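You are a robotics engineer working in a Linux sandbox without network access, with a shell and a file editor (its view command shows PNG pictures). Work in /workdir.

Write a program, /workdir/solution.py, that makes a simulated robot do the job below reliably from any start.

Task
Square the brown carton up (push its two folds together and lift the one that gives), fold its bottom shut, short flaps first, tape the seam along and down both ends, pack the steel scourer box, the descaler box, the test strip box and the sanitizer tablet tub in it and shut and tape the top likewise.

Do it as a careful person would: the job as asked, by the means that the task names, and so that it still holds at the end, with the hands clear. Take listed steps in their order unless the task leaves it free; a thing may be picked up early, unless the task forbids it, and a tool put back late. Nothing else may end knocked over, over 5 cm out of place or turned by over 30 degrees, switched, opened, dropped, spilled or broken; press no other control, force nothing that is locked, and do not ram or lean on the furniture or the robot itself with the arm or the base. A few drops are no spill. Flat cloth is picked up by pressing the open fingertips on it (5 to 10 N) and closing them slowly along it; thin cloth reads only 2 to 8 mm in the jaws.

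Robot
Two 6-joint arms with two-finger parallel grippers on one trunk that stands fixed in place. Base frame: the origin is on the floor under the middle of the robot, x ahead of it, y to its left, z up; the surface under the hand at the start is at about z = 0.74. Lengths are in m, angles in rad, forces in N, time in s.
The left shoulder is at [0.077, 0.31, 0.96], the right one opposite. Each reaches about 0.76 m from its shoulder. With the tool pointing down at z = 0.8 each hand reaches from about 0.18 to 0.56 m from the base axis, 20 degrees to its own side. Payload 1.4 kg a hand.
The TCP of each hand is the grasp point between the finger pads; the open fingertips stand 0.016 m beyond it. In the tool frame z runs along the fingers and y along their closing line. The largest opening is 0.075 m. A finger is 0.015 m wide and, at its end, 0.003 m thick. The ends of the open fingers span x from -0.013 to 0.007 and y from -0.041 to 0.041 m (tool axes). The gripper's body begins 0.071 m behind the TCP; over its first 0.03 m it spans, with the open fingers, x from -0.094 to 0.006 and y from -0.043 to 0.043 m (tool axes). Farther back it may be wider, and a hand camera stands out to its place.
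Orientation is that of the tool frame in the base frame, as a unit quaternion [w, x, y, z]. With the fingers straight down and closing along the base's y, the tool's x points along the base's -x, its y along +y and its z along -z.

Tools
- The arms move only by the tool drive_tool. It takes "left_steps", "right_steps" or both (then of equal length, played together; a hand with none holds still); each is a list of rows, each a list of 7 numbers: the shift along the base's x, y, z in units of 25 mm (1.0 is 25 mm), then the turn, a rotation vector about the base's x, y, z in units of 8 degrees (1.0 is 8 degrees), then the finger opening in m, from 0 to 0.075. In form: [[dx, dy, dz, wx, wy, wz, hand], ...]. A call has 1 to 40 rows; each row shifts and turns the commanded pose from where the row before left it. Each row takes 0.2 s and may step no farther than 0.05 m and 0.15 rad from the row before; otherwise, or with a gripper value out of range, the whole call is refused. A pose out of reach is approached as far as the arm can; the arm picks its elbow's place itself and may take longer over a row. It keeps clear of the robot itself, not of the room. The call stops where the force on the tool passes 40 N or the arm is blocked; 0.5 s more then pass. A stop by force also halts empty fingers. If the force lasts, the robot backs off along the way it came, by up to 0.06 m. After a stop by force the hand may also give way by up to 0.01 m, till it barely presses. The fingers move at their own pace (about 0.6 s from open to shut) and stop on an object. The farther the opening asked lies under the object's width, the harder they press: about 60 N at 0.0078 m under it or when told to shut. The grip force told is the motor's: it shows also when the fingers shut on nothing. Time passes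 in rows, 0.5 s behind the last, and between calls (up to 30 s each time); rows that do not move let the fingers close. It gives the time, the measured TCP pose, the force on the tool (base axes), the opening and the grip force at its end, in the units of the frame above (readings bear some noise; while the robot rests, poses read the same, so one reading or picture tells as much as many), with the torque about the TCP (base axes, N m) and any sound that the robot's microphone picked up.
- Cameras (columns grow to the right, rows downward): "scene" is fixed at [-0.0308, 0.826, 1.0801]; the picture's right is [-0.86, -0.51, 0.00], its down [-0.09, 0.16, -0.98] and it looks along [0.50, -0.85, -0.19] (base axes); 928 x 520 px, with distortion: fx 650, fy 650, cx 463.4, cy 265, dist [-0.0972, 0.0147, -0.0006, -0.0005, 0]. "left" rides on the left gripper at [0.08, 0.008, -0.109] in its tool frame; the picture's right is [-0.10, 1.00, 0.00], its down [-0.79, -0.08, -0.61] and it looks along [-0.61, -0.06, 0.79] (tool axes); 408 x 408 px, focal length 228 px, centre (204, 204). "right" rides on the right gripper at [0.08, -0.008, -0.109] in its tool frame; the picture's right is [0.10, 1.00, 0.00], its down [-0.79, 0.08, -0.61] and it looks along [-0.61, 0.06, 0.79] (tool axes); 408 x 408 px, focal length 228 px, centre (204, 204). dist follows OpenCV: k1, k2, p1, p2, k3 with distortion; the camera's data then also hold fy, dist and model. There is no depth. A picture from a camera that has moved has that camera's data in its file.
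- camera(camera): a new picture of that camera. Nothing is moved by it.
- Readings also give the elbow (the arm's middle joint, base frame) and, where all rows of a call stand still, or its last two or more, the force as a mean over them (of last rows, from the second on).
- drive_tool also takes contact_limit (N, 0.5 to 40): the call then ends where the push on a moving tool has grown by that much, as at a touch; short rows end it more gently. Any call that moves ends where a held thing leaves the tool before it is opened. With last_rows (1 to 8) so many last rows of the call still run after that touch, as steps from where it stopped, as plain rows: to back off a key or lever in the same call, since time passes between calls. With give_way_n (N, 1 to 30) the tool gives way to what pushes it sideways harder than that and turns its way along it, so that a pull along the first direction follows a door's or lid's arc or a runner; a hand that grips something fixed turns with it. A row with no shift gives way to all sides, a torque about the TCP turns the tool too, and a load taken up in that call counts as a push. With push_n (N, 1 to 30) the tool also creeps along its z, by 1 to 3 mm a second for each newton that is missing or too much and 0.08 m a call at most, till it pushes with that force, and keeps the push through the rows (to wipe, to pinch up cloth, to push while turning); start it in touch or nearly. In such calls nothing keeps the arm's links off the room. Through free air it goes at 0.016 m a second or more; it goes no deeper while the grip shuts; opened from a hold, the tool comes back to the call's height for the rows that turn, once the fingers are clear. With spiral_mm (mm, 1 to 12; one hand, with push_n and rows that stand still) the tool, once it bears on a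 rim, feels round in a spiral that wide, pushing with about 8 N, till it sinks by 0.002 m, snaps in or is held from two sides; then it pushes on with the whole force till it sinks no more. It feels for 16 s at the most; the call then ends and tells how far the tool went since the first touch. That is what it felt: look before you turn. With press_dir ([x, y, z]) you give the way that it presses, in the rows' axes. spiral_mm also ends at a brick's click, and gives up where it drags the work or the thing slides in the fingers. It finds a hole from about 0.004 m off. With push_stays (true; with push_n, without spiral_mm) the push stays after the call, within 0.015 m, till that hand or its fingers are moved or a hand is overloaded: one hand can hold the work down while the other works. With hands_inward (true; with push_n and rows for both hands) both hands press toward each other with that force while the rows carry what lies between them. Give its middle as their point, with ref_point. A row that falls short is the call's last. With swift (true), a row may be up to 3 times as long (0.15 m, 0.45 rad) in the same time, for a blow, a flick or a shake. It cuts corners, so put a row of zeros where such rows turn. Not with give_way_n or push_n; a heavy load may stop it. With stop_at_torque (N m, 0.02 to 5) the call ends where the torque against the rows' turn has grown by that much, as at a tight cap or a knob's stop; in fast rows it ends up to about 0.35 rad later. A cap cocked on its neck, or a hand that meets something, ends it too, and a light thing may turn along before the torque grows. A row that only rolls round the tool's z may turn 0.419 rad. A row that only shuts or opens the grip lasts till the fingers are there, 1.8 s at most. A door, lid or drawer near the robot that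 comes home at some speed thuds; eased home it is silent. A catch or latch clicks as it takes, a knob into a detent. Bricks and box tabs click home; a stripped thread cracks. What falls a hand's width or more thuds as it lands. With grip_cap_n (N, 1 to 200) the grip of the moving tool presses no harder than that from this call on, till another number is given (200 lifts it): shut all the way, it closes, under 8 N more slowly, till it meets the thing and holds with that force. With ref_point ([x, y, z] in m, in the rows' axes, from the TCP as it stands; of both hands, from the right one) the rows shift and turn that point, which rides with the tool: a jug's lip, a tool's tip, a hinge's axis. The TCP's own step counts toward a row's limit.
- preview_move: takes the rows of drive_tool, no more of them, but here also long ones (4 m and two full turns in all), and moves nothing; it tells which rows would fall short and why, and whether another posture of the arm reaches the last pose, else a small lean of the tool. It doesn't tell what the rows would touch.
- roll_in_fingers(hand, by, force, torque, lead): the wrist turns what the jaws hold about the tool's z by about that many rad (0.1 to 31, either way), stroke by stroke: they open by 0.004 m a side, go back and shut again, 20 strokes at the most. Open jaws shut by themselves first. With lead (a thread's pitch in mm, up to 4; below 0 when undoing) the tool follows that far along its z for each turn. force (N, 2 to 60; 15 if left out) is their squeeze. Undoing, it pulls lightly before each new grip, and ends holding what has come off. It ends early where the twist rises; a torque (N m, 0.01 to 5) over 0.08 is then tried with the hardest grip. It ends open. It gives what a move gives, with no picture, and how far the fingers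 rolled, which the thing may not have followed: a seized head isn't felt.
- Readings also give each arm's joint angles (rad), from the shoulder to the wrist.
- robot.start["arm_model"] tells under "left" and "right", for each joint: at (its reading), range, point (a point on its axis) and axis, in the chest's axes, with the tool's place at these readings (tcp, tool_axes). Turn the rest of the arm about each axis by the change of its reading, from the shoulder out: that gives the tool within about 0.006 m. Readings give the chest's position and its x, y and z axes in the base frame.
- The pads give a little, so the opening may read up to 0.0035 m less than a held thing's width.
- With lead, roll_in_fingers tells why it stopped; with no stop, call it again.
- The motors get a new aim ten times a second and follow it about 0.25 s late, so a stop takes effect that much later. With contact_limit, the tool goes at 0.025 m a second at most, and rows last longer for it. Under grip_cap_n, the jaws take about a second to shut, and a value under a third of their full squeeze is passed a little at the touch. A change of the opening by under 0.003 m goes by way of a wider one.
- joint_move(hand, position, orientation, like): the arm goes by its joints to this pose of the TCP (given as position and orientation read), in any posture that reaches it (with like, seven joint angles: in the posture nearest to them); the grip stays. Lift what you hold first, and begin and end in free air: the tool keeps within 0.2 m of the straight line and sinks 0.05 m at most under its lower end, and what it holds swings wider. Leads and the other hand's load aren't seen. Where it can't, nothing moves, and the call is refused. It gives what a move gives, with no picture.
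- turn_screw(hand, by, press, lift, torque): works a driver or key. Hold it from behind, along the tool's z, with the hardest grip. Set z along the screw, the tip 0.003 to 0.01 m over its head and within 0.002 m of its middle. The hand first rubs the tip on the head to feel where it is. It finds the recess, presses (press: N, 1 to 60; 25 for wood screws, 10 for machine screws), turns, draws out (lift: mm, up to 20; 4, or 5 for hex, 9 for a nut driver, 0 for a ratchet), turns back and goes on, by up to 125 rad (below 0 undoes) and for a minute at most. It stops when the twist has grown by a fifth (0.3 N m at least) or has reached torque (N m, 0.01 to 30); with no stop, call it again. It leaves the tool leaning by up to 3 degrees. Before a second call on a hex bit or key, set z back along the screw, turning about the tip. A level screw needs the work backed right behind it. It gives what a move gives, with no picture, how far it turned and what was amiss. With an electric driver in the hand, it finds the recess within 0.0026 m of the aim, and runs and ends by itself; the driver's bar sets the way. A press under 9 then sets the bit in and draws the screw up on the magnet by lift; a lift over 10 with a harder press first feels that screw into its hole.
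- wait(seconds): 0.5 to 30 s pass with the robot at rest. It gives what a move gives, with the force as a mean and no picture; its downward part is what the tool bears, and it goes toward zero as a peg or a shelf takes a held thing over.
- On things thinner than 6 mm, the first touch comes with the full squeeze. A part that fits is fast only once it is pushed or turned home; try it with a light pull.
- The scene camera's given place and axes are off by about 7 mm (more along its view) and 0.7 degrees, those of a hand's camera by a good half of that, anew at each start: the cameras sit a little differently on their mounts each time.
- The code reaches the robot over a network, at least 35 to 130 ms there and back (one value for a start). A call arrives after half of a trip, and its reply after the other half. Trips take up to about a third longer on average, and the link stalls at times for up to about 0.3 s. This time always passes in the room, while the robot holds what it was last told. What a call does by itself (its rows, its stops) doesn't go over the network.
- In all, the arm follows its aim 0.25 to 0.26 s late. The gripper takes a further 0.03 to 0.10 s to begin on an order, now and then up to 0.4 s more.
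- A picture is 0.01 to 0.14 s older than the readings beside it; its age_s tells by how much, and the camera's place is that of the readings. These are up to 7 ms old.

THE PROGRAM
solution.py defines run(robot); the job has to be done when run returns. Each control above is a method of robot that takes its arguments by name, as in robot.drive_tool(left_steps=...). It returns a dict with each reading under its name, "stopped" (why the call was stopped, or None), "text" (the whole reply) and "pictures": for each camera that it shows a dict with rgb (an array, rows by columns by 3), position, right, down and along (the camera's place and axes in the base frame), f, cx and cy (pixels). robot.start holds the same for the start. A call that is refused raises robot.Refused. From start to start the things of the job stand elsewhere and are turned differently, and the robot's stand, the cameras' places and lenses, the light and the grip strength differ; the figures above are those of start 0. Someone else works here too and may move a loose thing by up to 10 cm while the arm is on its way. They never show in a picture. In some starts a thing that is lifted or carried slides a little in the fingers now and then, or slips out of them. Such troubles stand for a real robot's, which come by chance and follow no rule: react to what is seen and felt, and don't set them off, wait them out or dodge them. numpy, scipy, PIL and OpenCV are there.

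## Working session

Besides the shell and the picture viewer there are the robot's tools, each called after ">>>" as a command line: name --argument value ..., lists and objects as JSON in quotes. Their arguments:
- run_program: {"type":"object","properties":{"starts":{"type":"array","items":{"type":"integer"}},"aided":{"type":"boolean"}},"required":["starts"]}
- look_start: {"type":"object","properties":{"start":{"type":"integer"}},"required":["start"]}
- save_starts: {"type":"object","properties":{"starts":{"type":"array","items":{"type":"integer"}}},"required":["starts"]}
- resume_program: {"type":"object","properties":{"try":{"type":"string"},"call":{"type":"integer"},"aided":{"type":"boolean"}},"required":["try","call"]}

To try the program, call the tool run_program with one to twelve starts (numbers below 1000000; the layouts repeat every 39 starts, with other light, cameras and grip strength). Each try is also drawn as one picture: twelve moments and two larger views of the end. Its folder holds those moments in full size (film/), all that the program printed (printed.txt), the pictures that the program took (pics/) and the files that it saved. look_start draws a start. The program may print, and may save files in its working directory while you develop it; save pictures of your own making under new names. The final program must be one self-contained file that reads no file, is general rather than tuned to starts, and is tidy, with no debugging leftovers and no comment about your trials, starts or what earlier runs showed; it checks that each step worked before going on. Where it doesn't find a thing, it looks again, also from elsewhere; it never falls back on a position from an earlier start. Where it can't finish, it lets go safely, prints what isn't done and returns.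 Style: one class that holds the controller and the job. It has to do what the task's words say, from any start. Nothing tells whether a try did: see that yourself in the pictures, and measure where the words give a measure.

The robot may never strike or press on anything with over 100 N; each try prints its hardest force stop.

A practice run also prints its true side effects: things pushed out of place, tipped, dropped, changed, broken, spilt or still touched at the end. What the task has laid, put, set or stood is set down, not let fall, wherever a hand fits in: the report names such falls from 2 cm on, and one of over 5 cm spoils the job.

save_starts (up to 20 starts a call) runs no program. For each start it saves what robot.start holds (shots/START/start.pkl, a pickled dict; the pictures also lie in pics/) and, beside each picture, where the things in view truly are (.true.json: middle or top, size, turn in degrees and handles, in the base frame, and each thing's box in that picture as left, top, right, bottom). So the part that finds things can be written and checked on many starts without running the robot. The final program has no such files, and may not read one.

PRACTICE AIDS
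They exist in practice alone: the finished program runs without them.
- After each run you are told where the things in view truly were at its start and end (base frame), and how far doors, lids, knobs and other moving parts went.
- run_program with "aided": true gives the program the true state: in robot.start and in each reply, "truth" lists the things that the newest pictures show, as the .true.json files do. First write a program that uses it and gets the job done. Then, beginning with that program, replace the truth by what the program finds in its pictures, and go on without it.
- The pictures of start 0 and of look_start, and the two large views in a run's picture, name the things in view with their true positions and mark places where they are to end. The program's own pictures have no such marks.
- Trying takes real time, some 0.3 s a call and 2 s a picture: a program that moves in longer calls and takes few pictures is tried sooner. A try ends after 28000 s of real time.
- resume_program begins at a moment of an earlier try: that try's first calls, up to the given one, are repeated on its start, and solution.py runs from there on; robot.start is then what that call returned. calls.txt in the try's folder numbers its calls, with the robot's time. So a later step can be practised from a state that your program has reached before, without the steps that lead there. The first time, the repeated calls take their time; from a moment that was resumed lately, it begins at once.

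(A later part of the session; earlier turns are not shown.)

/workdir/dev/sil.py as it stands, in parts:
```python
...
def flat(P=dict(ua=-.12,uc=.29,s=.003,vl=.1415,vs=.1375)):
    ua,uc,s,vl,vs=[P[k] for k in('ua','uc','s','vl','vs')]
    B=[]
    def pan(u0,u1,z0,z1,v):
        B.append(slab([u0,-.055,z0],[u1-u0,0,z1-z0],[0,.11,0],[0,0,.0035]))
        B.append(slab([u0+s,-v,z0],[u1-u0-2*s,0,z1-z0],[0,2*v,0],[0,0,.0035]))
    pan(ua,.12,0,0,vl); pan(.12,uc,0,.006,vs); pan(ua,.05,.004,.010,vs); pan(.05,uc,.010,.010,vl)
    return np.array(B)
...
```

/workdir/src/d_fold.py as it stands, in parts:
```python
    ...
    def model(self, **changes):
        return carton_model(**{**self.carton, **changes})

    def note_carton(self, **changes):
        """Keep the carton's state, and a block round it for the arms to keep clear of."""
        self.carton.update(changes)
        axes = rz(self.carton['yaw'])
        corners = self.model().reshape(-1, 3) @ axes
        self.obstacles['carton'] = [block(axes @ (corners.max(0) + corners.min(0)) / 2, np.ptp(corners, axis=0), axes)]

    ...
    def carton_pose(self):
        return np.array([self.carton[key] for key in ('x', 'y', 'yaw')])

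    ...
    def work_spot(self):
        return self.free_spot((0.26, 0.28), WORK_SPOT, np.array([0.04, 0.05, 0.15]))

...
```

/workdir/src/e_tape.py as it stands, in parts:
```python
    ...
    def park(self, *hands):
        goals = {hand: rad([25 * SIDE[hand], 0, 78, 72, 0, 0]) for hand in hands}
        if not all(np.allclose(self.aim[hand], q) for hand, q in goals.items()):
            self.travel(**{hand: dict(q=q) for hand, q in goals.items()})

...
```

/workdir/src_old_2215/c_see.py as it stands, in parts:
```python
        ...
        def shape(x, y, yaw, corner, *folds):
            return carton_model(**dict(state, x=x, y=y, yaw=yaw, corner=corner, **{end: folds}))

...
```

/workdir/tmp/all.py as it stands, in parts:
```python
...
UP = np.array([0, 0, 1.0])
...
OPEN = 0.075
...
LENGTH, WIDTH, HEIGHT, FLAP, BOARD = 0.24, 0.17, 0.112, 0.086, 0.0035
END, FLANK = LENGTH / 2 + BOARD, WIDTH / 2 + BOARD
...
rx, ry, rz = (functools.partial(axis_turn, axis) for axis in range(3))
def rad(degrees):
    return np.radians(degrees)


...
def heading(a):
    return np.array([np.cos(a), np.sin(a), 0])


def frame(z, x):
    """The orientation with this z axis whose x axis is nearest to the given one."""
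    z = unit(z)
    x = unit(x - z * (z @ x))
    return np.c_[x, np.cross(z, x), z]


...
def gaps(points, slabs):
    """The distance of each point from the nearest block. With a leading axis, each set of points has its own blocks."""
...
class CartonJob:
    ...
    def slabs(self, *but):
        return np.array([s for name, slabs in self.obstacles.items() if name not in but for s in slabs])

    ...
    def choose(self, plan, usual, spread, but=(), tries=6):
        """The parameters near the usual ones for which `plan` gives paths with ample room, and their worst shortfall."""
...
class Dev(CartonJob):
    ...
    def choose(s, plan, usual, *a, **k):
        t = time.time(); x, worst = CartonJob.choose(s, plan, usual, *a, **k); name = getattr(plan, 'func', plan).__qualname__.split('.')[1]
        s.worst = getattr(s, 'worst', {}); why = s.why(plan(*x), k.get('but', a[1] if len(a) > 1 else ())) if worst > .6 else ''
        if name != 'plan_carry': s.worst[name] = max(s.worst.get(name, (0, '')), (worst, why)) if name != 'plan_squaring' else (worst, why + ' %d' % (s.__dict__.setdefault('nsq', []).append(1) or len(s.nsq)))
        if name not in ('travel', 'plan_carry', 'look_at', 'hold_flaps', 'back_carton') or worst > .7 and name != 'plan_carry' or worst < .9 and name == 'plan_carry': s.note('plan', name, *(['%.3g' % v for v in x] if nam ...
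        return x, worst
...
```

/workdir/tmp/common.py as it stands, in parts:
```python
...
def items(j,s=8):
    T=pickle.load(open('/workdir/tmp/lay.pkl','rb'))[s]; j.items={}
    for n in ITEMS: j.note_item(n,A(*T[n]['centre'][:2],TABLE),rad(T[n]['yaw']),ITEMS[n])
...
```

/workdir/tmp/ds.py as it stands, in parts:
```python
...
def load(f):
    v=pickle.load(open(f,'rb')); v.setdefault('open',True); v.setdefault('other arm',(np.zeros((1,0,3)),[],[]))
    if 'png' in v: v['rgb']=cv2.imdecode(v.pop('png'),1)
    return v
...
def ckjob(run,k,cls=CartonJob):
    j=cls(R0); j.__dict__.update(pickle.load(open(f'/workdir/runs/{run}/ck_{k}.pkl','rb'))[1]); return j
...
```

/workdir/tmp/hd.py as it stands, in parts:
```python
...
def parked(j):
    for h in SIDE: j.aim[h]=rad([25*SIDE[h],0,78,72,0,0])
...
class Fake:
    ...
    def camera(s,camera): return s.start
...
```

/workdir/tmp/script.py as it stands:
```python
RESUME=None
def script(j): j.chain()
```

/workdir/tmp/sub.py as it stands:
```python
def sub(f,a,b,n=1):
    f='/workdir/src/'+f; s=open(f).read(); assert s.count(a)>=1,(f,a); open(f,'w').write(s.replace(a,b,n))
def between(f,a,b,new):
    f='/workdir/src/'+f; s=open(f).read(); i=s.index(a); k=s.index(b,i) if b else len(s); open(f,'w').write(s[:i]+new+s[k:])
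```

```bash
cd /workdir; python3 - <<'E'
import pickle,glob
T,c,_=pickle.load(open('runs/071_start0/true_0357.pkl','rb'))
for n,t in T.items():
    if n.startswith('bc'): print(n,{k:v for k,v in t.items() if k not in('name','box')})
E
sed -n 140,522p src/a_head.py | grep -n -A32 'def carton_model'
```

```text
bc {'centre': [0.319, -0.23, 0.797], 'size': [0.24, 0.111, 0.004], 'yaw': 106.0, 'tilt': 90, 'foot_top_z': [0.742, 0.853]}
bc inside {'top': [0.402, -0.206, 0.748], 'size': [0.228, 0.158], 'yaw': 106.0}
bc front top flap {'centre': [0.32, -0.23, 0.896], 'handles': [[0.32, -0.23, 0.931]], 'moves': 'turns', 'axis': [-0.28, 0.96, 0.0], 'pivot': [0.319, -0.23, 0.853], 'now': 1.1, 'shut_open': [90.0, 0.0]}
bc right top flap {'centre': [0.381, -0.127, 0.854], 'handles': [[0.391, -0.16, 0.857]], 'moves': 'turns', 'axis': [0.95, 0.31, 0.0], 'pivot': [0.367, -0.086, 0.849], 'now': 84.0, 'shut_open': [90.0, 0.0]}
bc back top flap {'centre': [0.485, -0.176, 0.896], 'handles': [[0.486, -0.176, 0.931]], 'moves': 'turns', 'axis': [0.28, -0.96, 0.0], 'pivot': [0.484, -0.177, 0.853], 'now': -1.5, 'shut_open': [90.0, 0.0]}
bc left top flap {'centre': [0.422, -0.279, 0.849], 'handles': [[0.411, -0.246, 0.849]], 'moves': 'turns', 'axis': [-0.95, -0.31, 0.0], 'pivot': [0.436, -0.32, 0.849], 'now': 90.2, 'shut_open': [90.0, 0.0]}
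bc right wall {'centre': [0.367, -0.086, 0.797], 'moves': 'turns', 'axis': [0.0, 0.0, -1.0], 'pivot': [0.287, -0.115, 0.797], 'now': 88.1, 'shut_open': [90.0, 0.0]}
bc left wall {'centre': [0.436, -0.32, 0.797], 'moves': 'turns', 'axis': [0.0, 0.0, -1.0], 'pivot': [0.516, -0.292, 0.797], 'now': 88.1, 'shut_open': [90.0, 0.0]}
bc back wall {'centre': [0.484, -0.177, 0.797], 'moves': 'turns', 'axis': [0.0, 0.0, -1.0], 'pivot': [0.449, -0.062, 0.797], 'now': 91.9, 'shut_open': [90.0, 0.0]}
bc front bottom flap {'centre': [0.36, -0.218, 0.742], 'handles': [[0.405, -0.246, 0.742]], 'moves': 'turns', 'axis': [0.28, -0.96, 0.0], 'pivot': [0.319, -0.23, 0.742], 'now': 90.2, 'shut_open': [90.0, 0.0]}
bc right bottom flap {'centre': [0.381, -0.127, 0.746], 'handles': [[0.365, -0.169, 0.746]], 'moves': 'turns', 'axis': [-0.95, -0.31, 0.0], 'pivot': [0.367, -0.086, 0.746], 'now': 89.9, 'shut_open': [90.0, 0.0]}
bc left bottom flap {'centre': [0.422, -0.279, 0.746], 'handles': [[0.437, -0.238, 0.746]], 'moves': 'turns', 'axis': [0.95, 0.31, 0.0], 'pivot': [0.436, -0.32, 0.746], 'now': 89.9, 'shut_open': [90.0, 0.0]}
bc back bottom flap {'centre': [0.443, -0.189, 0.742], 'handles': [[0.398, -0.161, 0.742]], 'moves': 'turns', 'axis': [-0.28, 0.96, 0.0], 'pivot': [0.484, -0.177, 0.742], 'now': 90.0, 'shut_open': [90.0, 0.0]}
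93:def carton_model(x, y, yaw, roll, corner, bottom, top):
94-    """The carton on the table. `yaw` points along the long walls to the right, `roll` turns it about that line."""
95-    slabs = carton_slabs(corner, bottom, top) @ (rz(yaw) @ rx(roll)).T
96-    return slabs + [x, y, TABLE - slabs[..., 2].min()]
97-
98-
99-def upper_end(state):
100-    return 'top' if np.cos(state['roll']) > 0 else 'bottom'
101-
102-
103-def flat_carton(x, y, yaw):
104-    return carton_model(x, y, yaw, -np.pi / 2, rad(2), np.zeros(4), np.zeros(4))
105-
106-
107-def pairs(long, short):
108-    """Fold angles of the four flaps of one end, from degrees."""
109-    return rad([long, short, long, short])
110-
111-
112-def gun_slabs(x, y, yaw):
113-    parts = (((-0.088, -0.02, 0), (0.13, 0.022, 0.028)), (ROLL, (0.11, 0.11, 0.054)), ((0.12, -0.04, 0), (0.07, 0.05, 0.056)))
114-    return np.array([block(np.array(centre), size) for centre, size in parts]) @ rz(yaw).T + [x, y, TABLE + GUN_HEIGHT]
115-
116-
117-def gun_reds(x, y, yaw):
118-    """The red parts of the tape gun: the hub of its roll, and its handle."""
119-    parts = drum(ROLL + 0.0245 * UP, 0.0375, 0.001), block(np.array([-0.0875, -0.02, 0]), (0.127, 0.021, 0.027))
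120-    return [part @ rz(yaw).T + [x, y, TABLE + GUN_HEIGHT] for part in parts]
121-
122-
123-def item_pieces(size, x, y, yaw):
124-    """The coloured part of an item: a whole box, or the lid of the round tub."""
125-    if size[0] == size[1]:
```

```bash
cd /workdir; for d in runs/070_* runs/071_*; do grep 'inside: unpacked \[\]' $d/log.txt | cut -c1-170 | sed "s/^/${d:5} /"; done; for s in 8 9; do grep -B8 -A12 'does not come down' runs/071_start$s/log.txt | cut -c1-170; echo; done
```

```text
070_start13    353 inside: unpacked [] stee [-1, 53] 30 0 desc [-61, -42] 25 0 test [72, -48] 20 0 sani [12, -15] 28 5
070_start19    367 inside: unpacked [] stee [-8, 44] 30 0 desc [-72, -46] 25 0 test [71, -43] 20 0 sani [8, -42] 26 0
070_start25    534 inside: unpacked [] stee [-1, 53] 30 0 desc [-68, -52] 25 0 test [77, -46] 20 0 sani [9, -20] 26 0
070_start32    372 inside: unpacked [] stee [7, 45] 30 0 desc [-67, -41] 25 0 test [78, -48] 20 0 sani [10, -43] 26 0
070_start37    386 inside: unpacked [] stee [-10, 43] 30 0 desc [-69, -44] 25 0 test [70, -43] 20 0 sani [8, -39] 26 0
070_start5    445 inside: unpacked [] stee [-10, 46] 30 0 desc [-68, -41] 25 0 test [68, -44] 20 0 sani [2, -42] 26 0
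071_start0    349 inside: unpacked [] stee [2, 43] 30 0 desc [-59, -41] 25 0 test [81, -38] 20 0 sani [16, -30] 26 0
071_start17    384 inside: unpacked [] stee [-5, 44] 30 0 desc [-73, -39] 25 0 test [75, -38] 20 0 sani [7, -27] 28 5
071_start34    348 inside: unpacked [] stee [-5, 40] 30 0 desc [-66, -43] 25 0 test [78, -44] 20 0 sani [8, -35] 26 0
071_start5    444 inside: unpacked [] stee [-9, 45] 30 0 desc [-70, -37] 25 0 test [70, -37] 20 0 sani [7, -28] 26 0
071_start8    365 inside: unpacked [] stee [-3, 40] 30 0 desc [-60, -39] 25 0 test [81, -42] 20 0 sani [12, -32] 26 0
071_start9    401 inside: unpacked [] stee [-4, 42] 30 0 desc [-59, -41] 25 0 test [74, -43] 20 0 sani [12, -29] 26 0
   302 plan plan_carry 24.1 -3.87e-20 -0.0128 -0.00224 0 0 | 0.00 0.0s 
   302 plan plan_carry 2.49 7.16e-18 6.98e-16 -6.6e-19 -1.19e-08 -5.34 2.22 | 0.65 0.1s r things [6, 41] 0.6; r joints [2, 3] -0.0
   305 item sanitize True carry_item [557, 31] 0  moved [-2, 0] err [0, 4] -33
   313 down [0, 0, 4] 0.0485
   316 plan plan_carry 2.49 7.16e-18 6.98e-16 -6.6e-19 -1.19e-08 -5.34 2.22 | 0.65 0.1s r things [6, 41] 0.6; r joints [2, 3] -0.0
   318 item sanitize True carry_item [287, 35] 0  moved [-3, -5] err [-3, 0] -15
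   328 down [-1, -2, 23] 0.048
   334 down [-1, -1, 2] 0.048
   336 FAILED pack_next the item does not come down in its place [('pack_next', 1717), ('carry_item', 1665), ('set_down', 1683)]
   344 carton True 0 0.9 0.2s at [392, -190] [-73, -360, 88] [-1, 0, 1, -1] moved [0, 0] 0
   344    true: err [3, -1] [1, 0] z -1 {'front b': 90, 'left b': 90, 'left wall': 89, 'right b': 90}
   346 inside: unpacked ['sani'] stee [-5, 41] 30 0 desc [-60, -39] 25 0 test [80, -40] 20 0
   346 item sanitize True find_items [292, 30] 0  moved [5, -5] err [4, 0] -15
   347 plan plan_carry 2.49 4.5e-19 -6.87e-16 7.66e-18 -1.4e-08 -5.34 2.22 | 0.65 0.1s r things [6, 41] 0.6; r joints [2, 3] -0.0
   349 item sanitize True carry_item [287, 30] 0  moved [-5, 0] err [-1, 0] -15
   357 down [0, 0, -1] 0.0482
   363 carton True 0 0.9 0.2s at [393, -189] [-73, -360, 88] [-2, 0, 1, -1] moved [1, 1] 0
   363    true: err [4, 1] [1, 0] z -1 {'front b': 90, 'left b': 90, 'left wall': 89, 'right b': 90}
   365 inside: unpacked [] stee [-3, 40] 30 0 desc [-60, -39] 25 0 test [81, -42] 20 0 sani [12, -32] 26 0
CK 8 365 t=774
== 8 folding its top shut

   335 plan plan_carry 14.4 1.41e-07 0.00253 0.175 2.34 9.79 | 0.58 0.2s 
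   335 plan plan_carry 2.48 2.79e-18 -5.37e-16 -6.32e-18 2.02 -5.35 2.22 | 0.64 0.2s r things [6, 41] 0.6; r joints [2, 3] 0.0
   338 item sanitize True carry_item [566, 120] 0  moved [0, 0] err [-2, 4] 48
   347 down [-4, 1, 4] 0.0486
   350 plan plan_carry 2.48 2.79e-18 -5.37e-16 -6.32e-18 2.02 -5.35 2.22 | 0.64 0.1s r things [6, 41] 0.6; r joints [2, 3] 0.0
   352 item sanitize True carry_item [284, 23] 0  moved [-6, 3] err [-1, 3] 72
   362 down [0, -1, 21] 0.0482
   368 down [-2, 0, 1] 0.0482
   370 FAILED pack_next the item does not come down in its place [('pack_next', 1717), ('carry_item', 1665), ('set_down', 1683)]
   378 carton True 0 0.91 0.2s at [384, -195] [-74, -360, 88] [0, 0, 0, 2] moved [0, 0] 0
   378    true: err [0, 0] [0, 0] z -1 {'front b': 90, 'left b': 90, 'left wall': 88}
   380 inside: unpacked ['sani'] stee [-5, 42] 30 0 desc [-59, -41] 25 0 test [73, -42] 20 0
   380 item sanitize True find_items [281, 20] 0  moved [-3, -2] err [1, 5] 70
   381 plan plan_carry 2.48 5.29e-18 5.47e-16 4.85e-18 2.03 -5.35 2.22 | 0.64 0.2s r things [6, 41] 0.6; r joints [2, 3] 0.0
   383 item sanitize True carry_item [280, 19] 0  moved [-2, -1] err [0, 4] 70
   393 down [-1, 1, -1] 0.0482
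   399 carton True 0 0.92 0.2s at [384, -194] [-74, -360, 88] [0, 0, 0, 1] moved [0, 1] 0
   399    true: err [0, 1] [0, 0] z -1 {'front b': 90, 'left b': 90, 'left wall': 88}
   401 inside: unpacked [] stee [-4, 42] 30 0 desc [-59, -41] 25 0 test [74, -43] 20 0 sani [12, -29] 26 0
CK 8 401 t=845
== 8 folding its top shut
```

```bash
cd /workdir; for s in 1 22 30; do echo "#### $s"; awk '/== 2/,/== 4/' runs/071_start$s/log.txt | grep -E 'stand_up|carton|>>|true|FAILED' | sed -e "s/'[a-z]* b': [0-9]*,//g" | cut -c1-175 | head -24; done
```

```text
#### 1
== 2 squaring the carton up
   72 carton True 0 0.83 0.9s at [385, -155] [-75, -90, 93] [0, -3, -1, 0] moved [-5, -19] 3
   72    true: err [2, -8] [-1, 0] z 0 {'left wall': 92}
   73 plan stand_up -0.019 57.6 27 | 1.71 0.8s l platform [0, 18] 1.7; l things [2, 13] 0.9
   73 FAILED stand_up there is no room for the arms [('stand_up', 1228), ('planned', 781)]
   80 carton True 0 0.85 0.9s at [386, -155] [-75, -90, 93] [0, -3, -1, 0] moved [1, 0] 0
   80    true: err [3, -8] [-1, 1] z 0 {'left wall': 92}
   80 plan carry_carton 24.8 40 31.5 -44.4 10.6 35 -45 0 | 0.09 0.3s 
   82 carry_carton 1 2 l [0, 2, -4] r [-3, 0, -2]
   83 carry_carton 2 4 l [1, -1, 5] r [1, -3, -2]
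   84 carry_carton 4 9 l [-7, -3, 2] r [2, -1, -2]
   85 carry_carton 9 12 l [-4, 0, -7] r [-1, 2, -2]
   86 carry_carton 12 None l [1, -3, 2] r [0, 0, -2]
   90 carton True 0 0.93 0.7s at [392, -203] [-72, -90, 86] [0, -3, 0, 0] moved [2, -3] 2
   90    true: err [4, -8] [0, 0] z 0 {'left wall': 86}
   91 plan stand_up -0.031 55.9 27 | 1.62 0.6s l platform [0, 18] 1.6; l things [2, 13] 0.9
   91 FAILED stand_up there is no room for the arms [('stand_up', 1228), ('planned', 781)]
   98 carton True 0 0.96 0.9s at [391, -204] [-72, -90, 86] [0, -3, 0, 0] moved [0, -1] 0
   98    true: err [3, -9] [0, 0] z 0 {'left wall': 86}
   99 plan stand_up -0.0313 55.9 27 | 1.61 0.6s l platform [0, 18] 1.6; l things [2, 13] 0.9
   99 FAILED stand_up there is no room for the arms [('stand_up', 1228), ('planned', 781)]
   106 carton True 0 0.97 1.0s at [392, -204] [-72, -90, 86] [0, -3, 0, 0] moved [0, 0] 0
   106    true: err [4, -9] [0, 0] z 0 {'left wall': 86}
   107 plan stand_up -0.0312 55.9 27 | 1.62 0.6s l platform [0, 18] 1.6; l things [2, 13] 0.9
#### 22
== 2 squaring the carton up
   98 carton True 0 0.77 0.9s at [364, -103] [-76, -90, 93] [0, 5, 1, 2] moved [-1, -24] 2
   98    true: err [3, -6] [0, 0] z 0 {'left wall': 92}
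   99 plan stand_up -0.0153 60 27 | 1.11 0.6s l posts [0, 33] 1.1; l things [2, 13] 1.0
   99 FAILED stand_up there is no room for the arms [('stand_up', 1228), ('planned', 781)]
   106 carton True 0 0.79 0.9s at [364, -102] [-76, -90, 93] [0, 6, 0, 3] moved [0, 1] 0
   106    true: err [3, -5] [0, 0] z 0 {'left wall': 92}
   106 plan carry_carton 26.1 31 31.4 -44.3 10.8 35 -45 0 | 0.08 0.3s 
   108 carry_carton 1 2 l [-2, 5, -6] r [-4, 0, -2]
   109 carry_carton 2 4 l [3, 1, 3] r [2, -4, -2]
   110 carry_carton 4 9 l [-4, -2, 2] r [2, -3, -2]
   111 carry_carton 9 12 l [-4, 1, -8] r [-1, 0, -1]
   112 carry_carton 12 None l [-1, -3, 1] r [-1, 0, -3]
   116 carton True 0 0.92 0.6s at [392, -203] [-73, -90, 85] [0, 6, 0, 1] moved [2, -3] 2
   116    true: err [6, -5] [0, 0] z 0 {'left wall': 85}
   117 plan stand_up -0.0408 60 22.8 | 0.83 0.6s l posts [0, 21] 0.8; l things [2, 13] 0.7
   119 stand_up 1 2 l [-3, -10, 25]
   120 stand_up 0 1 l [2, -5, 26]
   120 FAILED stand_up the fingers have run into the flap [('stand_up', 1235)]
  >> 123  left hand out of reach, approached as far as the arm can: row 1 (row 1: the arm would meet the other arm; short by 0.018 m and 0.017 rad)
   130 carton True 0 0.89 0.9s at [394, -201] [-72, -90, 87] [0, 6, 0, 1] moved [2, 2] 0
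   130    true: err [4, -6] [1, 0] z 0 {'left wall': 87}
   131 plan stand_up -0.0399 60 22.3 | 0.78 0.6s l posts [0, 21] 0.8; l platform [0, 18] 0.6
   133 stand_up 1 2 l [-4, -9, 26]
#### 30
== 2 squaring the carton up
   69 carton True 0 0.84 1.0s at [356, -95] [-74, -90, 93] [0, 0, 0, 1] moved [4, -14] 0
   69    true: err [1, 0] [0, 0] z 0 {'left wall': 92}
   70 plan stand_up -0.0147 60 27 | 1.33 0.6s l posts [0, 33] 1.3; l platform [0, 13] 1.0
   70 FAILED stand_up there is no room for the arms [('stand_up', 1228), ('planned', 781)]
   77 carton True 0 0.86 1.0s at [356, -94] [-74, -90, 93] [-1, 0, 1, 2] moved [0, 1] 0
   77    true: err [1, 1] [0, 0] z 0 {'left wall': 92}
   77 plan carry_carton 26.5 26.5 31.4 -44.3 10.7 35 -45 0 | 0.08 0.3s 
   79 carry_carton 1 2 l [-3, 4, -6] r [-4, -1, 1]
   80 carry_carton 2 4 l [0, 1, 1] r [1, -1, 1]
   81 carry_carton 4 9 l [-4, -1, 2] r [-1, -3, -3]
   82 carry_carton 9 12 l [-1, 1, -7] r [-1, 0, 0]
   83 carry_carton 12 None l [0, -3, 3] r [1, 0, -1]
   87 carton True 0 0.96 0.7s at [392, -201] [-74, -90, 88] [0, -1, 0, 1] moved [2, -1] 1
   87    true: err [2, 0] [0, 0] z 0 {'left wall': 87}
   88 plan stand_up -0.0412 56.8 27 | 0.89 0.6s l things [2, 13] 0.9; l platform [0, 15] 0.9
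   90 stand_up 1 2 l [-3, -14, 26]
   91 stand_up 0 1 l [-1, -2, -1]
   91 FAILED stand_up the fingers have run into the flap [('stand_up', 1235)]
  >> 94  left hand out of reach, approached as far as the arm can: row 1 (row 1: the arm would meet the other arm; short by 0.008 m and 0.0 rad)
   101 carton True 0 0.96 1.0s at [398, -199] [-73, -90, 88] [0, -1, 0, 1] moved [6, 2] 0
   101    true: err [2, 0] [1, 0] z 0 {'left wall': 87}
   102 plan stand_up -0.0442 55.4 27 | 0.85 0.5s l things [2, 13] 0.9; l platform [0, 15] 0.8
   104 stand_up 1 2 l [0, 1, -7]
```

```bash
cd /workdir; for d in runs/070_* runs/071_*; do grep -E 'plan stand_up|stand_up 1 2' $d/log.txt | head -4 | cut -c1-95 | sed -e 's/plan stand_up//; s/stand_up 1 2//; s/ [0-9.]*s / /' | tr -s ' ' | tr '\n' ' ' | sed "s/^/${d:5} /"; echo; done; grep -n -A22 'def stand_up' runs/070_start0/solution.py | tail -12;  grep -A16 'paths = self.planned(plan, \[-0.03, 42' runs/070_start0/solution.py; awk '/== 3/,/== 4/' runs/070_start30/log.txt | head -12 | cut -c1-200
```

```text
070_start0  67 -0.0431 51.2 15 | 0.06   69 l [0, -1, 3]  232 -0.0338 44.4 15 | 0.02   234 l [0, 3, 0] 
070_start1  70 -0.0234 52.5 27 | 0.78 l things [2, 13] 0.8; l platform [0, 15] 0.6  72 l [-2, 1, -2] 
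070_start13  73 -0.00919 60 20.7 | 0.55   75 l [1, 1, -1]  242 -0.0293 44.1 15.3 | 0.04   244 l [1, 0, 0] 
070_start16  69 -0.0506 55.8 15 | 0.08   71 l [-2, 0, 6] 
070_start19  69 -0.0146 54.2 19.9 | 0.42   71 l [-2, 1, 0]  237 -0.0301 43.1 15.2 | 0.02   239 l [0, 4, 2] 
070_start25  70 -0.04 50.4 18.9 | 0.15   73 l [-2, 1, 1]  239 -0.0294 43.9 15.6 | 0.04   241 l [0, 0, 3] 

070_start30  70 -0.0766 60 27 | 1.23 l posts [0, 41] 1.2; l things [2, 13] 1.0  88 -0.00347 59 21 | 0.54   90 l [-4, -11, 23] 
070_start32  70 -0.0122 60 26.2 | 1.18 l posts [0, 43] 1.2; l things [2, 13] 0.9  88 -0.00925 60 19.1 | 0.65 l posts [0, 45] 0.7; l things [2, 15] 0.3  90 l [0, 2, -1]  258 -0.0309 43.5 15.2 | 0.01  
070_start37  80 -0.0211 55.2 19.1 | 0.23   82 l [1, 1, 1]  249 -0.0343 44.7 15 | 0.02   251 l [-1, -1, 1] 
070_start5  91 -0.0416 51.1 15.7 | 0.05   93 l [-1, -1, 0]  294 -0.0333 44.1 15 | 0.02   296 l [1, -2, 0] 
070_start8  70 -0.0409 50.2 20.1 | 0.26   72 l [0, 0, 2]  226 -0.0296 44 15.3 | 0.03   228 l [-1, 2, -2] 
071_start0  67 -0.049 55.6 14.8 | 0.08   69 l [1, 0, 2]  223 -0.0385 47.6 15 | 0.04   225 l [1, 1, -7] 
071_start1  73 -0.019 57.6 27 | 1.71 l platform [0, 18] 1.7; l things [2, 13] 0.9  91 -0.031 55.9 27 | 1.62 l platform [0, 18] 1.6; l things [2, 13] 0.9  99 -0.0313 55.9 27 | 1.61 l platform [0, 18] 1.6; l things [2, 13] 0.9  107 -0.0312 55.9 27 | 1.62 l platform [0, 18] 1.6; l things [2, 13] 0.9 
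071_start14  75 -0.0483 54 14.7 | 0.06   77 l [1, 1, 4]  249 -0.0308 49.9 18.2 | 0.11   251 l [2, 3, -7] 
071_start16  69 -0.0558 59.5 15.6 | 0.12   71 l [0, 1, 5] 
071_start17  70 -0.08 49.4 27 | 1.00 l platform [0, 18] 1.0; l things [2, 13] 0.7  72 l [-1, 2, -3]  238 -0.0391 48.2 15.4 | 0.05   240 l [1, 1, -6] 
071_start22  99 -0.0153 60 27 | 1.11 l posts [0, 33] 1.1; l things [2, 13] 1.0  117 -0.0408 60 22.8 | 0.83 l posts [0, 21] 0.8; l things [2, 13] 0.7  119 l [-3, -10, 25]  131 -0.0399 60 22.3 | 0.78 l posts [0, 21] 0.8; l platform [0, 18] 0.6 
071_start3  73 -0.0577 52.1 22.9 | 0.67 l platform [0, 15] 0.7; l things [2, 13] 0.6  75 l [1, 3, 1]  244 -0.0362 46.1 15 | 0.03   246 l [1, 2, -6] 
071_start30  70 -0.0147 60 27 | 1.33 l posts [0, 33] 1.3; l platform [0, 13] 1.0  88 -0.0412 56.8 27 | 0.89 l things [2, 13] 0.9; l platform [0, 15] 0.9  90 l [-3, -14, 26]  102 -0.0442 55.4 27 | 0.85 l things [2, 13] 0.9; l platform [0, 15] 0.8 
071_start34  69 -0.0524 58.1 17.3 | 0.18   71 l [-2, 0, 3]  232 -0.0395 53.9 18.9 | 0.30   234 l [-3, 1, -4] 
071_start5  76 -0.0402 56.4 18.2 | 0.25   78 l [2, 1, 4]  278 -0.0364 46.8 15.4 | 0.04   280 l [-1, 3, -7] 
071_start8  66 -0.0664 50.8 23.3 | 0.63 l platform [0, 15] 0.6; l things [2, 13] 0.6  68 l [1, 2, -1]  225 -0.0323 47.5 16.8 | 0.09   227 l [1, 1, -1] 
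071_start9  68 -0.0467 54.3 15 | 0.09   70 l [0, 1, 4]  239 -0.0341 46.9 15.7 | 0.04   241 l [-1, 2, -6] 
1208-            for (share, tilt, _, gap), there in zip(stages, models):
1209-                axes = rz(first[2] + share * (last - first)[2]) @ rx(-rad(tilt))
1210-                hinge = there[::3].mean((0, 1)) + axes @ [along, -HEIGHT / 2, FLANK - BOARD / 2]
1211-                flap = axes @ rx(-rad(bend) * (1 - tilt / 90))
1212-                R = frame(flap @ heading(rad(90 - swing)), flap @ heading(rad(180 - swing)))
1213-                path.append(dict(p=hinge - (FLAP - 0.016) * (flap if tilt else axes)[:, 1] - gap * R[:, 2], R=R, w=0.065 if tilt else OPEN, avoid=there))
1214-            return dict(left=path)
1215-
1216-        self.park('right')
1217-        paths = self.planned(plan, [-0.03, 42, 15], [0.025, 9, 6], but=['carton'])
1218-        for to in paths['left'][2:-1]:
1219-            to['w'] = 0
        paths = self.planned(plan, [-0.03, 42, 15], [0.025, 9, 6], but=['carton'])
        for to in paths['left'][2:-1]:
            to['w'] = 0
        self.approach(paths)
        self.follow(paths, 1, 2)
        try:
            self.move(rows=4, left=dict(w=0))
            if not self.grips('left'):
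                raise Failed('the flap is not in the fingers')
            self.follow(paths, 2, 9, step=0.02)
            self.follow(paths, 9, 10, step=0.006)
        finally:
            self.move(rows=3, left=dict(w=0.05))
        self.follow(paths, 10)
        self.note_carton(x=last[0], y=last[1], yaw=last[2], roll=roll - np.pi / 2)

    def carry_carton(self, tipping):
== 3 turning its bottom up
   70 plan stand_up -0.0766 60 27 | 1.23 1.2s l posts [0, 41] 1.2; l things [2, 13] 1.0
   70 FAILED stand_up there is no room for the arms [('stand_up', 1217), ('planned', 780)]
   77 carton True 0 0.85 1.3s at [356, -94] [-74, -90, 93] [-1, 0, 1, 2] moved [0, 1] 0
   77    true: err [1, 1] [0, 0] z 0 {'left wall': 92}
   77 plan carry_carton 26.6 26.1 31.4 -44.3 10.8 35 -45 0 | 0.08 0.4s 
   79 carry_carton 1 2 l [-3, 5, -5] r [-4, -1, 0]
   80 carry_carton 2 4 l [1, -1, 4] r [2, -2, 0]
   81 carry_carton 4 9 l [-6, -2, 3] r [0, -1, -3]
   82 carry_carton 9 12 l [-2, 2, -7] r [-1, 0, 0]
   83 carry_carton 12 None l [0, -1, 0] r [-1, 1, -3]
   87 carton True 0 0.97 0.7s at [390, -201] [-72, -90, 85] [0, -1, 0, 1] moved [0, -1] 2
```

```bash
cd /workdir; cat b.sh; sed -n 86,92p runs/071_start30/calls.txt | cut -c1-150; cat > solution.py <<'E'
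def run(robot):
    print(robot.start['text'][:900])
    for c in ('scene','left','right'): robot.camera(camera=c)
E
```

```text
#!/bin/bash
# ./b.sh <<E (RESUME=..., def script(j)) E  -> solution.py
cat > tmp/script.py; cat src/[a-z]_*.py tmp/script.py > solution.py; python3 -m py_compile solution.py
86 191.0 s camera
87 191.8 s camera
88 194.9 s drive_tool
89 203.2 s drive_tool
90 204.4 s drive_tool
91 205.6 s drive_tool
92 206.3 s drive_tool
```

>>> resume_program --try "071_start30" --call 90 --aided true

```text
start 30: the program ran to its end; ended at 205 s after 3 calls; force stops 0; side effects: carton back bottom is still touched; picture: runs/072_start30/film.png
truly, at the start (base frame, m): brown carton middle [0.352, -0.081, 0.742], turned -74.0 degrees; steel scourer box middle [0.246, 0.15, 0.762], turned -78.0 degrees; brown carton inside top [0.304, -0.094, 0.828], turned -74.0 degrees; descaler box middle [0.453, 0.109, 0.758], turned -17.0 degrees; test strip box middle [0.33, 0.156, 0.753], turned 104.0 degrees; sanitizer tablet tub middle [0.574, 0.171, 0.762], turned -141.0 degrees; brown carton front bottom flap middle [0.257, -0.108, 0.742], turned to 0.0 degrees (shut 90.0, open 0.0); brown carton left bottom flap middle [0.251, -0.073, 0.749], turned to 0.0 degrees (shut 90.0, open 0.0); brown carton left wall middle [0.342, -0.047, 0.749], turned to 2.0 degrees (shut 90.0, open 0.0); brown carton back bottom flap middle [0.303, -0.271, 0.752], turned to 0.0 degrees (shut 90.0, open 0.0); brown carton back wall middle [0.398, -0.244, 0.752], turned to 178.0 degrees (shut 90.0, open 0.0); blue tea towel middle [0.382, 0.402, 0.764], its own corners [[0.32, 0.498, 0.742], [0.337, 0.367, 0.741], [0.362, 0.301, 0.742], [0.518, 0.482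, 0.742]], 27% lying open; brown carton right bottom flap middle [0.316, -0.304, 0.745], turned to -0.0 degrees (shut 90.0, open 0.0); brown carton left top flap middle [0.434, -0.021, 0.749], turned to 0.0 degrees (shut 90.0, open 0.0); brown carton front top flap middle [0.447, -0.054, 0.742], turned to 0.0 degrees (shut 90.0, open 0.0); brown carton right wall middle [0.408, -0.278, 0.745], turned to 2.0 degrees (shut 90.0, open 0.0)
truly, at the end (base frame, m): brown carton middle [0.389, -0.197, 0.743], turned -74.0 degrees; steel scourer box middle [0.246, 0.15, 0.762], turned -78.0 degrees; brown carton back bottom flap middle [0.294, -0.238, 0.905], turned to 11.4 degrees (shut 90.0, open 0.0); brown carton back wall middle [0.388, -0.211, 0.916], turned to 94.4 degrees (shut 90.0, open 0.0); brown carton left bottom flap middle [0.264, -0.114, 0.827], turned to 1.3 degrees (shut 90.0, open 0.0); brown carton right bottom flap middle [0.331, -0.347, 0.827], turned to -0.0 degrees (shut 90.0, open 0.0); brown carton left wall middle [0.354, -0.087, 0.83], turned to 85.6 degrees (shut 90.0, open 0.0); brown carton front bottom flap middle [0.294, -0.224, 0.742], turned to 1.5 degrees (shut 90.0, open 0.0); brown carton right wall middle [0.422, -0.321, 0.83], turned to 85.6 degrees (shut 90.0, open 0.0); brown carton back top flap middle [0.483, -0.183, 0.919], turned to 0.0 degrees (shut 90.0, open 0.0); brown carton left top flap middle [0.446, -0.061, 0.832], turned to 1.1 degrees (shut 90.0, open 0.0); brown carton right top flap middle [0.513, -0.295, 0.832], turned to -0.0 degrees (shut 90.0, open 0.0); brown carton front top flap middle [0.484, -0.17, 0.746], turned to 0.4 degrees (shut 90.0, open 0.0); red tape gun middle [0.384, -0.574, 0.769], turned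 41.0 degrees
truly, parts that move: brown carton front bottom flap turns from 90 (shut) to 0 (open) degrees: 0 at the start, 0 to 5 on the way, 1.5 at the end; brown carton left bottom flap turns from 90 (shut) to 0 (open) degrees: 0 at the start, 0 to 1.4 on the way, 1.3 at the end; brown carton left wall turns from 90 (shut) to 0 (open) degrees: 2 at the start, 2 to 135 on the way, 85.6 at the end; brown carton back bottom flap turns from 90 (shut) to 0 (open) degrees: 0 at the start, 0 to 11.4 on the way, 11.4 at the end; brown carton back wall turns from 90 (shut) to 0 (open) degrees: 178 at the start, 45 to 178 on the way, 94.4 at the end; brown carton right bottom flap turns from 90 (shut) to 0 (open) degrees: -0 at the start, -0 to -0 on the way, -0 at the end; brown carton left top flap turns from 90 (shut) to 0 (open) degrees: 0 at the start, 0 to 2.6 on the way, 1.1 at the end; brown carton front top flap turns from 90 (shut) to 0 (open) degrees: 0 at the start, 0 to 0.4 on the way, 0.4 at the end
t: 204.4
left_position: [0.2545, -0.2104, 0.9413]
left_orientation: [0.64, 0.603, 0.469, 0.079]
left_wrist_force: [-1.2, -4.7, 1.2]
left_ft_torque: [-0.04, 0.11, 0.05]
left_width: 0.0739
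left_gripper_force: 0.0
left_joint angles: [1.442, 0.6, 0.0, 1.953, -0.771, 2.215, -0.904]
left_elbow: [0.082, 0.1321, 1.1781]
right_position: [0.3578, -0.441, 1.1015]
right_orientation: [0.248, 0.213, 0.943, -0.059]
right_wrist_force: [-1.9, 1.2, -2.7]
right_ft_torque: [-0.01, -0.07, 0.03]
right_width: 0.075
right_gripper_force: 0.0
right_joint angles: [-0.438, 0.005, 0.0, 1.361, 1.258, 1.578, 0.002]
right_elbow: [0.0799, -0.3089, 1.2241]
left joints allow a turn about the tool's z of: [0.524, -0.873]
chest position: [0.0001, -0.0001, 0.9599]
chest axes: [[1.0, 0.0, 0.0], [0.0, 1.0, 0.0], [0.0, 0.0, 1.0]]
```

```bash
cd /workdir; ls runs/072_start30/pics; python3 - <<'E'
import cv2,glob,numpy as np
f=sorted(glob.glob('runs/072_start30/pics/*.png'))[-3:]
im=[cv2.imread(x) for x in f]; print(f)
im=[cv2.resize(i,(int(i.shape[1]*520/i.shape[0]),520)) for i in im]
cv2.imwrite('tmp/o.png',np.hstack(im))
E
```

```text
119_scene.json
119_scene.png
120_left.json
120_left.png
121_right.json
121_right.png
['runs/072_start30/pics/119_scene.png', 'runs/072_start30/pics/120_left.png', 'runs/072_start30/pics/121_right.png']
```

View /workdir/tmp/o.png

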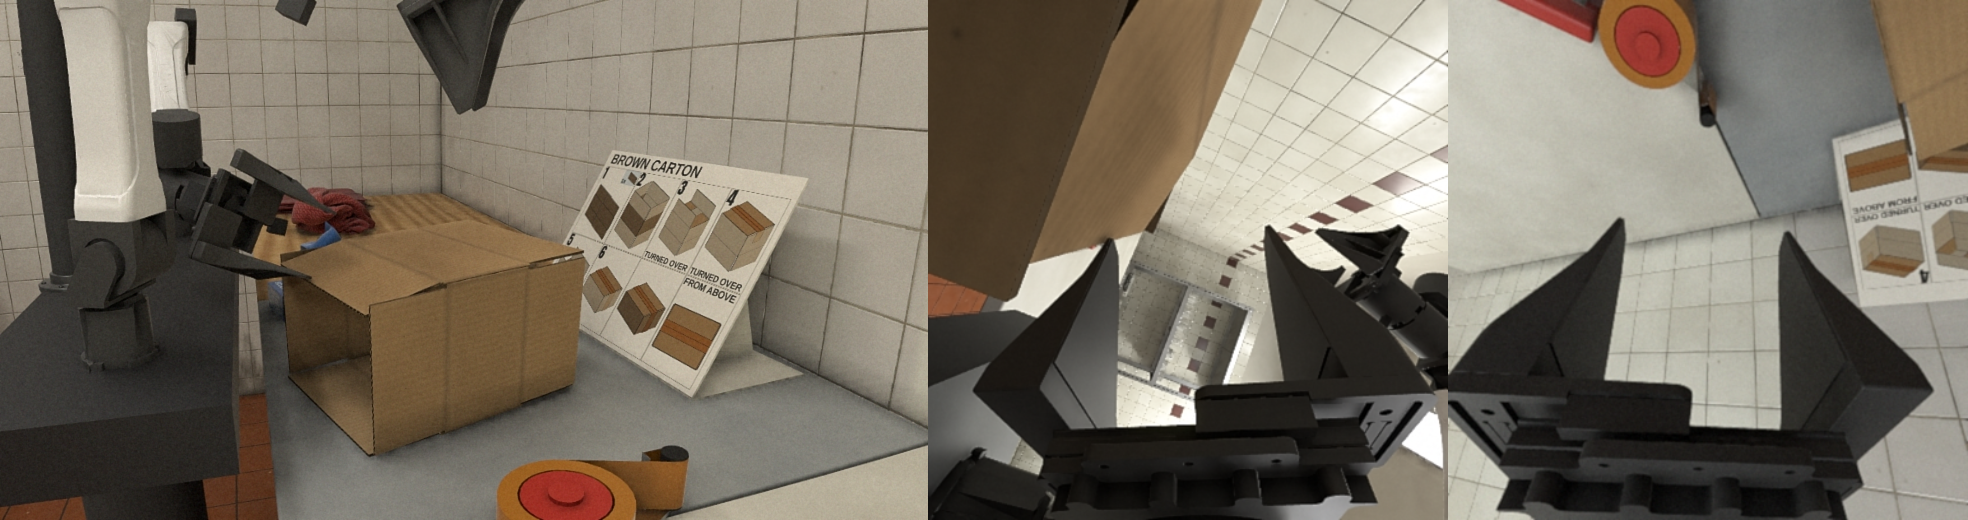

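```bash
cd /workdir
cat tmp/ds.py | head -40; cat tmp/hd.py; cat tmp/da.sh; cat tmp/sub.py
```

```text
exec(open('/workdir/tmp/hd.py').read())
sys.path.insert(0,'/workdir/tmp'); from vm import sheet
def load(f):
    v=pickle.load(open(f,'rb')); v.setdefault('open',True); v.setdefault('other arm',(np.zeros((1,0,3)),[],[]))
    if 'png' in v: v['rgb']=cv2.imdecode(v.pop('png'),1)
    return v
def views(run): return [load(f) for f in sorted(glob.glob(f'/workdir/runs/{run}/view_*.pkl'))]
def job(s,cls=CartonJob):
    class R: start=pickle.load(open(f'/workdir/shots/{s}/start.pkl','rb'))
    return cls(R)
def ckjob(run,k,cls=CartonJob):
    j=cls(R0); j.__dict__.update(pickle.load(open(f'/workdir/runs/{run}/ck_{k}.pkl','rb'))[1]); return j
def runviews(run,k=1):
    j=ckjob(run,k); return j,[j.placed(v) for v in views(run)]
S56=[0,5,10,13,14,22,25,29,32,37]
def truth(V):
    T={}
    for v in V: T.update(v['truth'])
    return T
ERR=pickle.load(open('/workdir/tmp/err2.pkl','rb'))
def calibrated(s,run='056',cls=CartonJob):
    j=job(s,cls); j.errors=ERR[s]; V=[j.placed(v) for v in views(f'{run}_start{s}')]; return j,V,truth(V)
def ortho(v,z,x0,x1,y0,y1,res,im=None):
    X,Y=np.meshgrid(np.arange(x1,x0,-res),np.arange(y1,y0,-res),indexing='ij'); uv=project(v,np.dstack([X,Y,0*X+z])).astype(np.float32)
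    return cv2.remap((v['rgb']*(1-v['hidden'][...,None]) if im is None else im),uv[...,0],uv[...,1],cv2.INTER_LINEAR)
def draw(v,pieces,sc=3,im=None,col=(0,255,0)):
    im=cv2.resize(v['rgb'],None,fx=sc,fy=sc,interpolation=cv2.INTER_CUBIC) if im is None else im
    for p in outline(v,pieces,step=2)[2]: cv2.circle(im,tuple(((p+.5)*sc-.5).round().astype(int).tolist()),1 if sc>1 else 0,col,-1)
    return im
def flip(im): return np.ascontiguousarray(im[::-1,::-1])
def crop(v,im,p,r=90,sc=3):
    x,y=np.clip(project(v,p),r,408-r).astype(int); return np.ascontiguousarray(im[(y-r)*sc:(y+r)*sc,(x-r)*sc:(x+r)*sc][::-1,::-1])
def fit(V,c,shape,g,lee,re=(8,4,3,2)): return fit_outline(V,c,lambda x:(shape(*x),[v['eye'] for v in V]),g,lee,re)
def untwist(s,V):
    """move the views into the true frame (takes out the common shift)"""
    t=A(*L[s]['m'][:2],rad(L[s]['yaw'])); f=fit(V[:5]+V[6:11],'card',flat_carton,t,[.01,.01,.03])[0]; R=rz(t[2]-f[2])
    for v in V: p,a=v['eye']; v['eye']=R@(p-A(*f[:2],0))+A(*t[:2],0),R@a
import os; os.environ["OPENBLAS_NUM_THREADS"]="1"
import sys,glob
RESUME=None; OFFLINE=True
exec(compile(''.join(open(f).read() for f in sorted(glob.glob('/workdir/src/[a-z]_*.py'))),'/workdir/tmp/all.py','exec')); open('/workdir/tmp/all.py','w').write(''.join(open(f).read() for f in sorted(glob.glob('/workdir/src/[a-z]_*.py'))))
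class R0: start=pickle.load(open('/workdir/shots/8/start.pkl','rb'))
L=pickle.load(open('/workdir/tmp/lay.pkl','rb'))
def parked(j):
    for h in SIDE: j.aim[h]=rad([25*SIDE[h],0,78,72,0,0])
def gripped():
    f=sys._getframe()
    while f:
        if f.f_code.co_name=='take_gun': return .022
        if 'size' in f.f_locals and f.f_code.co_name=='carry_item': return f.f_locals['size'][1]
        f=f.f_back
    return 0.
class Fake:
    Refused=RuntimeError; time=0
    def __init__(s,k=8): s.start=pickle.load(open(f'/workdir/shots/{k}/start.pkl','rb'))
    def state(s):
        o=dict(s.start,stopped=None,text='t:',t=s.time); J=s.J
        for h,sd in SIDE.items():
            a=J.aim[h]; g=-sd; o[h+'_joint angles']=[g*a[0],a[1],0,a[2],a[3],np.pi/2-g*a[4],g*a[5]]; o[h+'_width']=max(J.opening[h],gripped())
        return o
    def drive_tool(s,**k): s.time+=.6+.2*max(len(v) for n,v in k.items() if 'steps' in n); return s.state()
    def wait(s,seconds): s.time+=seconds; return s.state()
    def joint_move(s,**k): return s.state()
    def camera(s,camera): return s.start
def dryjob(k,cls=None):
    r=Fake(k); j=r.J=(cls or Dev)(Spy(r,0)); j.dry=True; T=L[k]; parked(j); j.reply=r.state()
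    for h in SIDE: j.command[h]=forward(h,j.aim[h])[:2]
    x,y=T['m'][:2]; j.note_carton(x=x,y=y,yaw=rad(T['yaw']),roll=-np.pi/2,corner=rad(2),bottom=np.zeros(4),top=np.zeros(4))
    for n in ITEMS: j.note_item(n,A(*T[n]['centre'][:2],TABLE),rad(T[n]['yaw']),ITEMS[n])
    g=T.get('red tape gun',{}); j.note_gun(A(*g['centre'][:2],rad(g['yaw'])) if 'centre' in g else A(x+.04,y-.28,0))
    t=T.get('blue tea towel',{}); j.edge=max(.162,t['centre'][0]-.192 if 'centre' in t else x-.2); j.obstacles['leaflet']=leaflet(max(x+.25,.575),y-.03,-np.pi/2)
    return j
#!/bin/bash
# da.sh first last [layouts]
a=$1; b=$2; shift 2; L=(${@:-$(seq 0 38 | grep -v '^12$')}); n=${#L[@]}
(timeout 570 python3 tmp/dryall.py $a $b ${L[@]:0:$((n/2))} > tmp/d0.txt 2>&1 &  timeout 570 python3 tmp/dryall.py $a $b ${L[@]:$((n/2))} > tmp/d1.txt 2>&1; wait); cat tmp/d0.txt tmp/d1.txt | cut -c1-230
def sub(f,a,b,n=1):
    f='/workdir/src/'+f; s=open(f).read(); assert s.count(a)>=1,(f,a); open(f,'w').write(s.replace(a,b,n))
def between(f,a,b,new):
    f='/workdir/src/'+f; s=open(f).read(); i=s.index(a); k=s.index(b,i) if b else len(s); open(f,'w').write(s[:i]+new+s[k:])
```

```bash
cd /workdir; cat > tmp/e.py <<'E'
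exec(open('tmp/sub.py').read())
between('d_fold.py','    def stand_up(self):','        for to in paths[\'left\'][2:-1]:','''    def plan_standing_up(self):
        """The left hand's way with the upper near flap, its worst shortfall, and the carton's pose at the end.

        The carton comes to the work spot from the right: dragged to the right, it would sag back toward flat.
        """
        roll, first, last = self.carton['roll'], self.carton_pose(), self.work_spot()
        #        share of the way, tilt, lift, offset to the right
        stages = ((0, 0, 0, 0), (0.05, 12, 0, 0), (0.2, 25, 0, 0), (0.45, 40, 0.003, 0.015), (0.75, 55, 0.005, 0.035), (1, 70, 0.005, 0.05),
                  (1, 83, 0, 0), (1, 90, 0.003, 0), (1, 90, 0, 0))
        models = [self.model(x=x, y=y, yaw=yaw, roll=roll - rad(tilt)) + lift * UP + offset * heading(yaw)
                  for share, tilt, lift, offset in stages for x, y, yaw in [first + share * (last - first)]]

        def plan(along, swing, bend):
            path = []
            for (share, tilt, _, _), there in zip(stages, models):
                axes = rz(first[2] + share * (last - first)[2]) @ rx(-rad(tilt))
                hinge = there[::3].mean((0, 1)) + axes @ [along, -HEIGHT / 2, FLANK - BOARD / 2]
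                flap = axes @ rx(-rad(bend) * (1 - tilt / 90))
                R = frame(flap @ heading(rad(90 - swing)), flap @ heading(rad(180 - swing)))
                path.append(dict(p=hinge - (FLAP - 0.016) * (flap if tilt else axes)[:, 1], R=R, w=0.065 if tilt else OPEN, avoid=there))
            before = [dict(path[0], p=path[0]['p'] - 0.05 * heading(first[2] + np.pi / 2) + lift * UP) for lift in (0.06, 0)]
            return dict(left=[*before, *path, dict(path[-1], p=path[-1]['p'] + 0.045 * UP)])

        x, worst = self.choose(plan, [-0.03, 42, 15], [0.025, 9, 6], but=['carton'])
        return plan(*x), worst, last

    def stand_up(self):
        """The left hand takes the lying carton by the upper one of its near flaps, and tips it over its far edge."""
        self.park('right')
        paths, worst, last = self.plan_standing_up()
''')
E
python3 tmp/e.py; cat > tmp/t10.py <<'E'
exec(open('/workdir/tmp/ds.py').read())
spots=[(.39,-.2,-74),(.41,-.2,-74),(.40,-.18,-85),(.41,-.2,-85),(.41,-.17,-92),(.41,-.2,-95)]
for s in sys.argv[1:]:
    j=ckjob(f'071_start{s}',3,Dev); j.dry=True; j.robot.n=0; parked(j); out=[]
    for x,y,a in [(j.carton['x'],j.carton['y'],np.degrees(j.carton['yaw']))]+spots:
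        j.note_carton(x=x,y=y,yaw=rad(a)); j.worst={}; p,w,_=j.plan_standing_up(); 
        room=min(gaps(j.model().reshape(-1,3),j.slabs('table','carton','platform')).min(),gaps(j.slabs('table','carton','platform').reshape(-1,3),j.model()).min())
        out.append('%.2f(%d)'%(w,room*1e3))
    print(s,*out)
E
python3 tmp/t10.py 0 1 3 5 8 9 > tmp/d0.txt 2>&1 & python3 tmp/t10.py 14 16 17 22 30 34 > tmp/d1.txt 2>&1; wait; cat tmp/d0.txt tmp/d1.txt
```

```text
0 0.08(58) 1.32(122) 0.91(125) 0.45(113) 0.47(133) 0.33(97) 0.19(121)
1 1.74(55) 1.69(98) 1.43(96) 1.49(91) 1.46(108) 1.09(93) 0.99(116)
3 0.70(41) 0.97(49) 0.77(50) 0.65(41) 0.67(62) 0.52(33) 0.33(62)
5 0.43(48) 1.00(134) 0.87(114) 0.76(140) 0.67(128) 0.60(144) 0.44(137)
8 0.74(28) 0.97(50) 0.75(55) 0.66(43) 0.63(64) 0.53(24) 0.34(48)
9 0.09(69) 0.97(125) 0.82(105) 0.73(132) 0.67(121) 0.57(114) 0.40(132)
14 0.05(46) 1.07(15) 0.62(3) 0.54(-6) 0.55(4) 0.45(0) 0.28(26)
16 0.12(12) 1.16(0) 1.02(5) 1.07(-6) 0.97(-2) 0.77(-6) 0.74(3)
17 1.04(37) 0.98(70) 0.88(50) 0.95(78) 0.82(67) 0.75(63) 0.64(71)
22 1.52(39) 0.97(17) 0.59(-1) 0.51(25) 0.54(17) 0.43(8) 0.27(5)
30 1.66(24) 0.96(119) 0.85(99) 0.81(123) 0.74(118) 0.66(114) 0.46(110)
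34 0.39(28) 1.11(0) 0.86(-6) 0.78(-6) 0.76(0) 0.68(0) 0.51(9)
```

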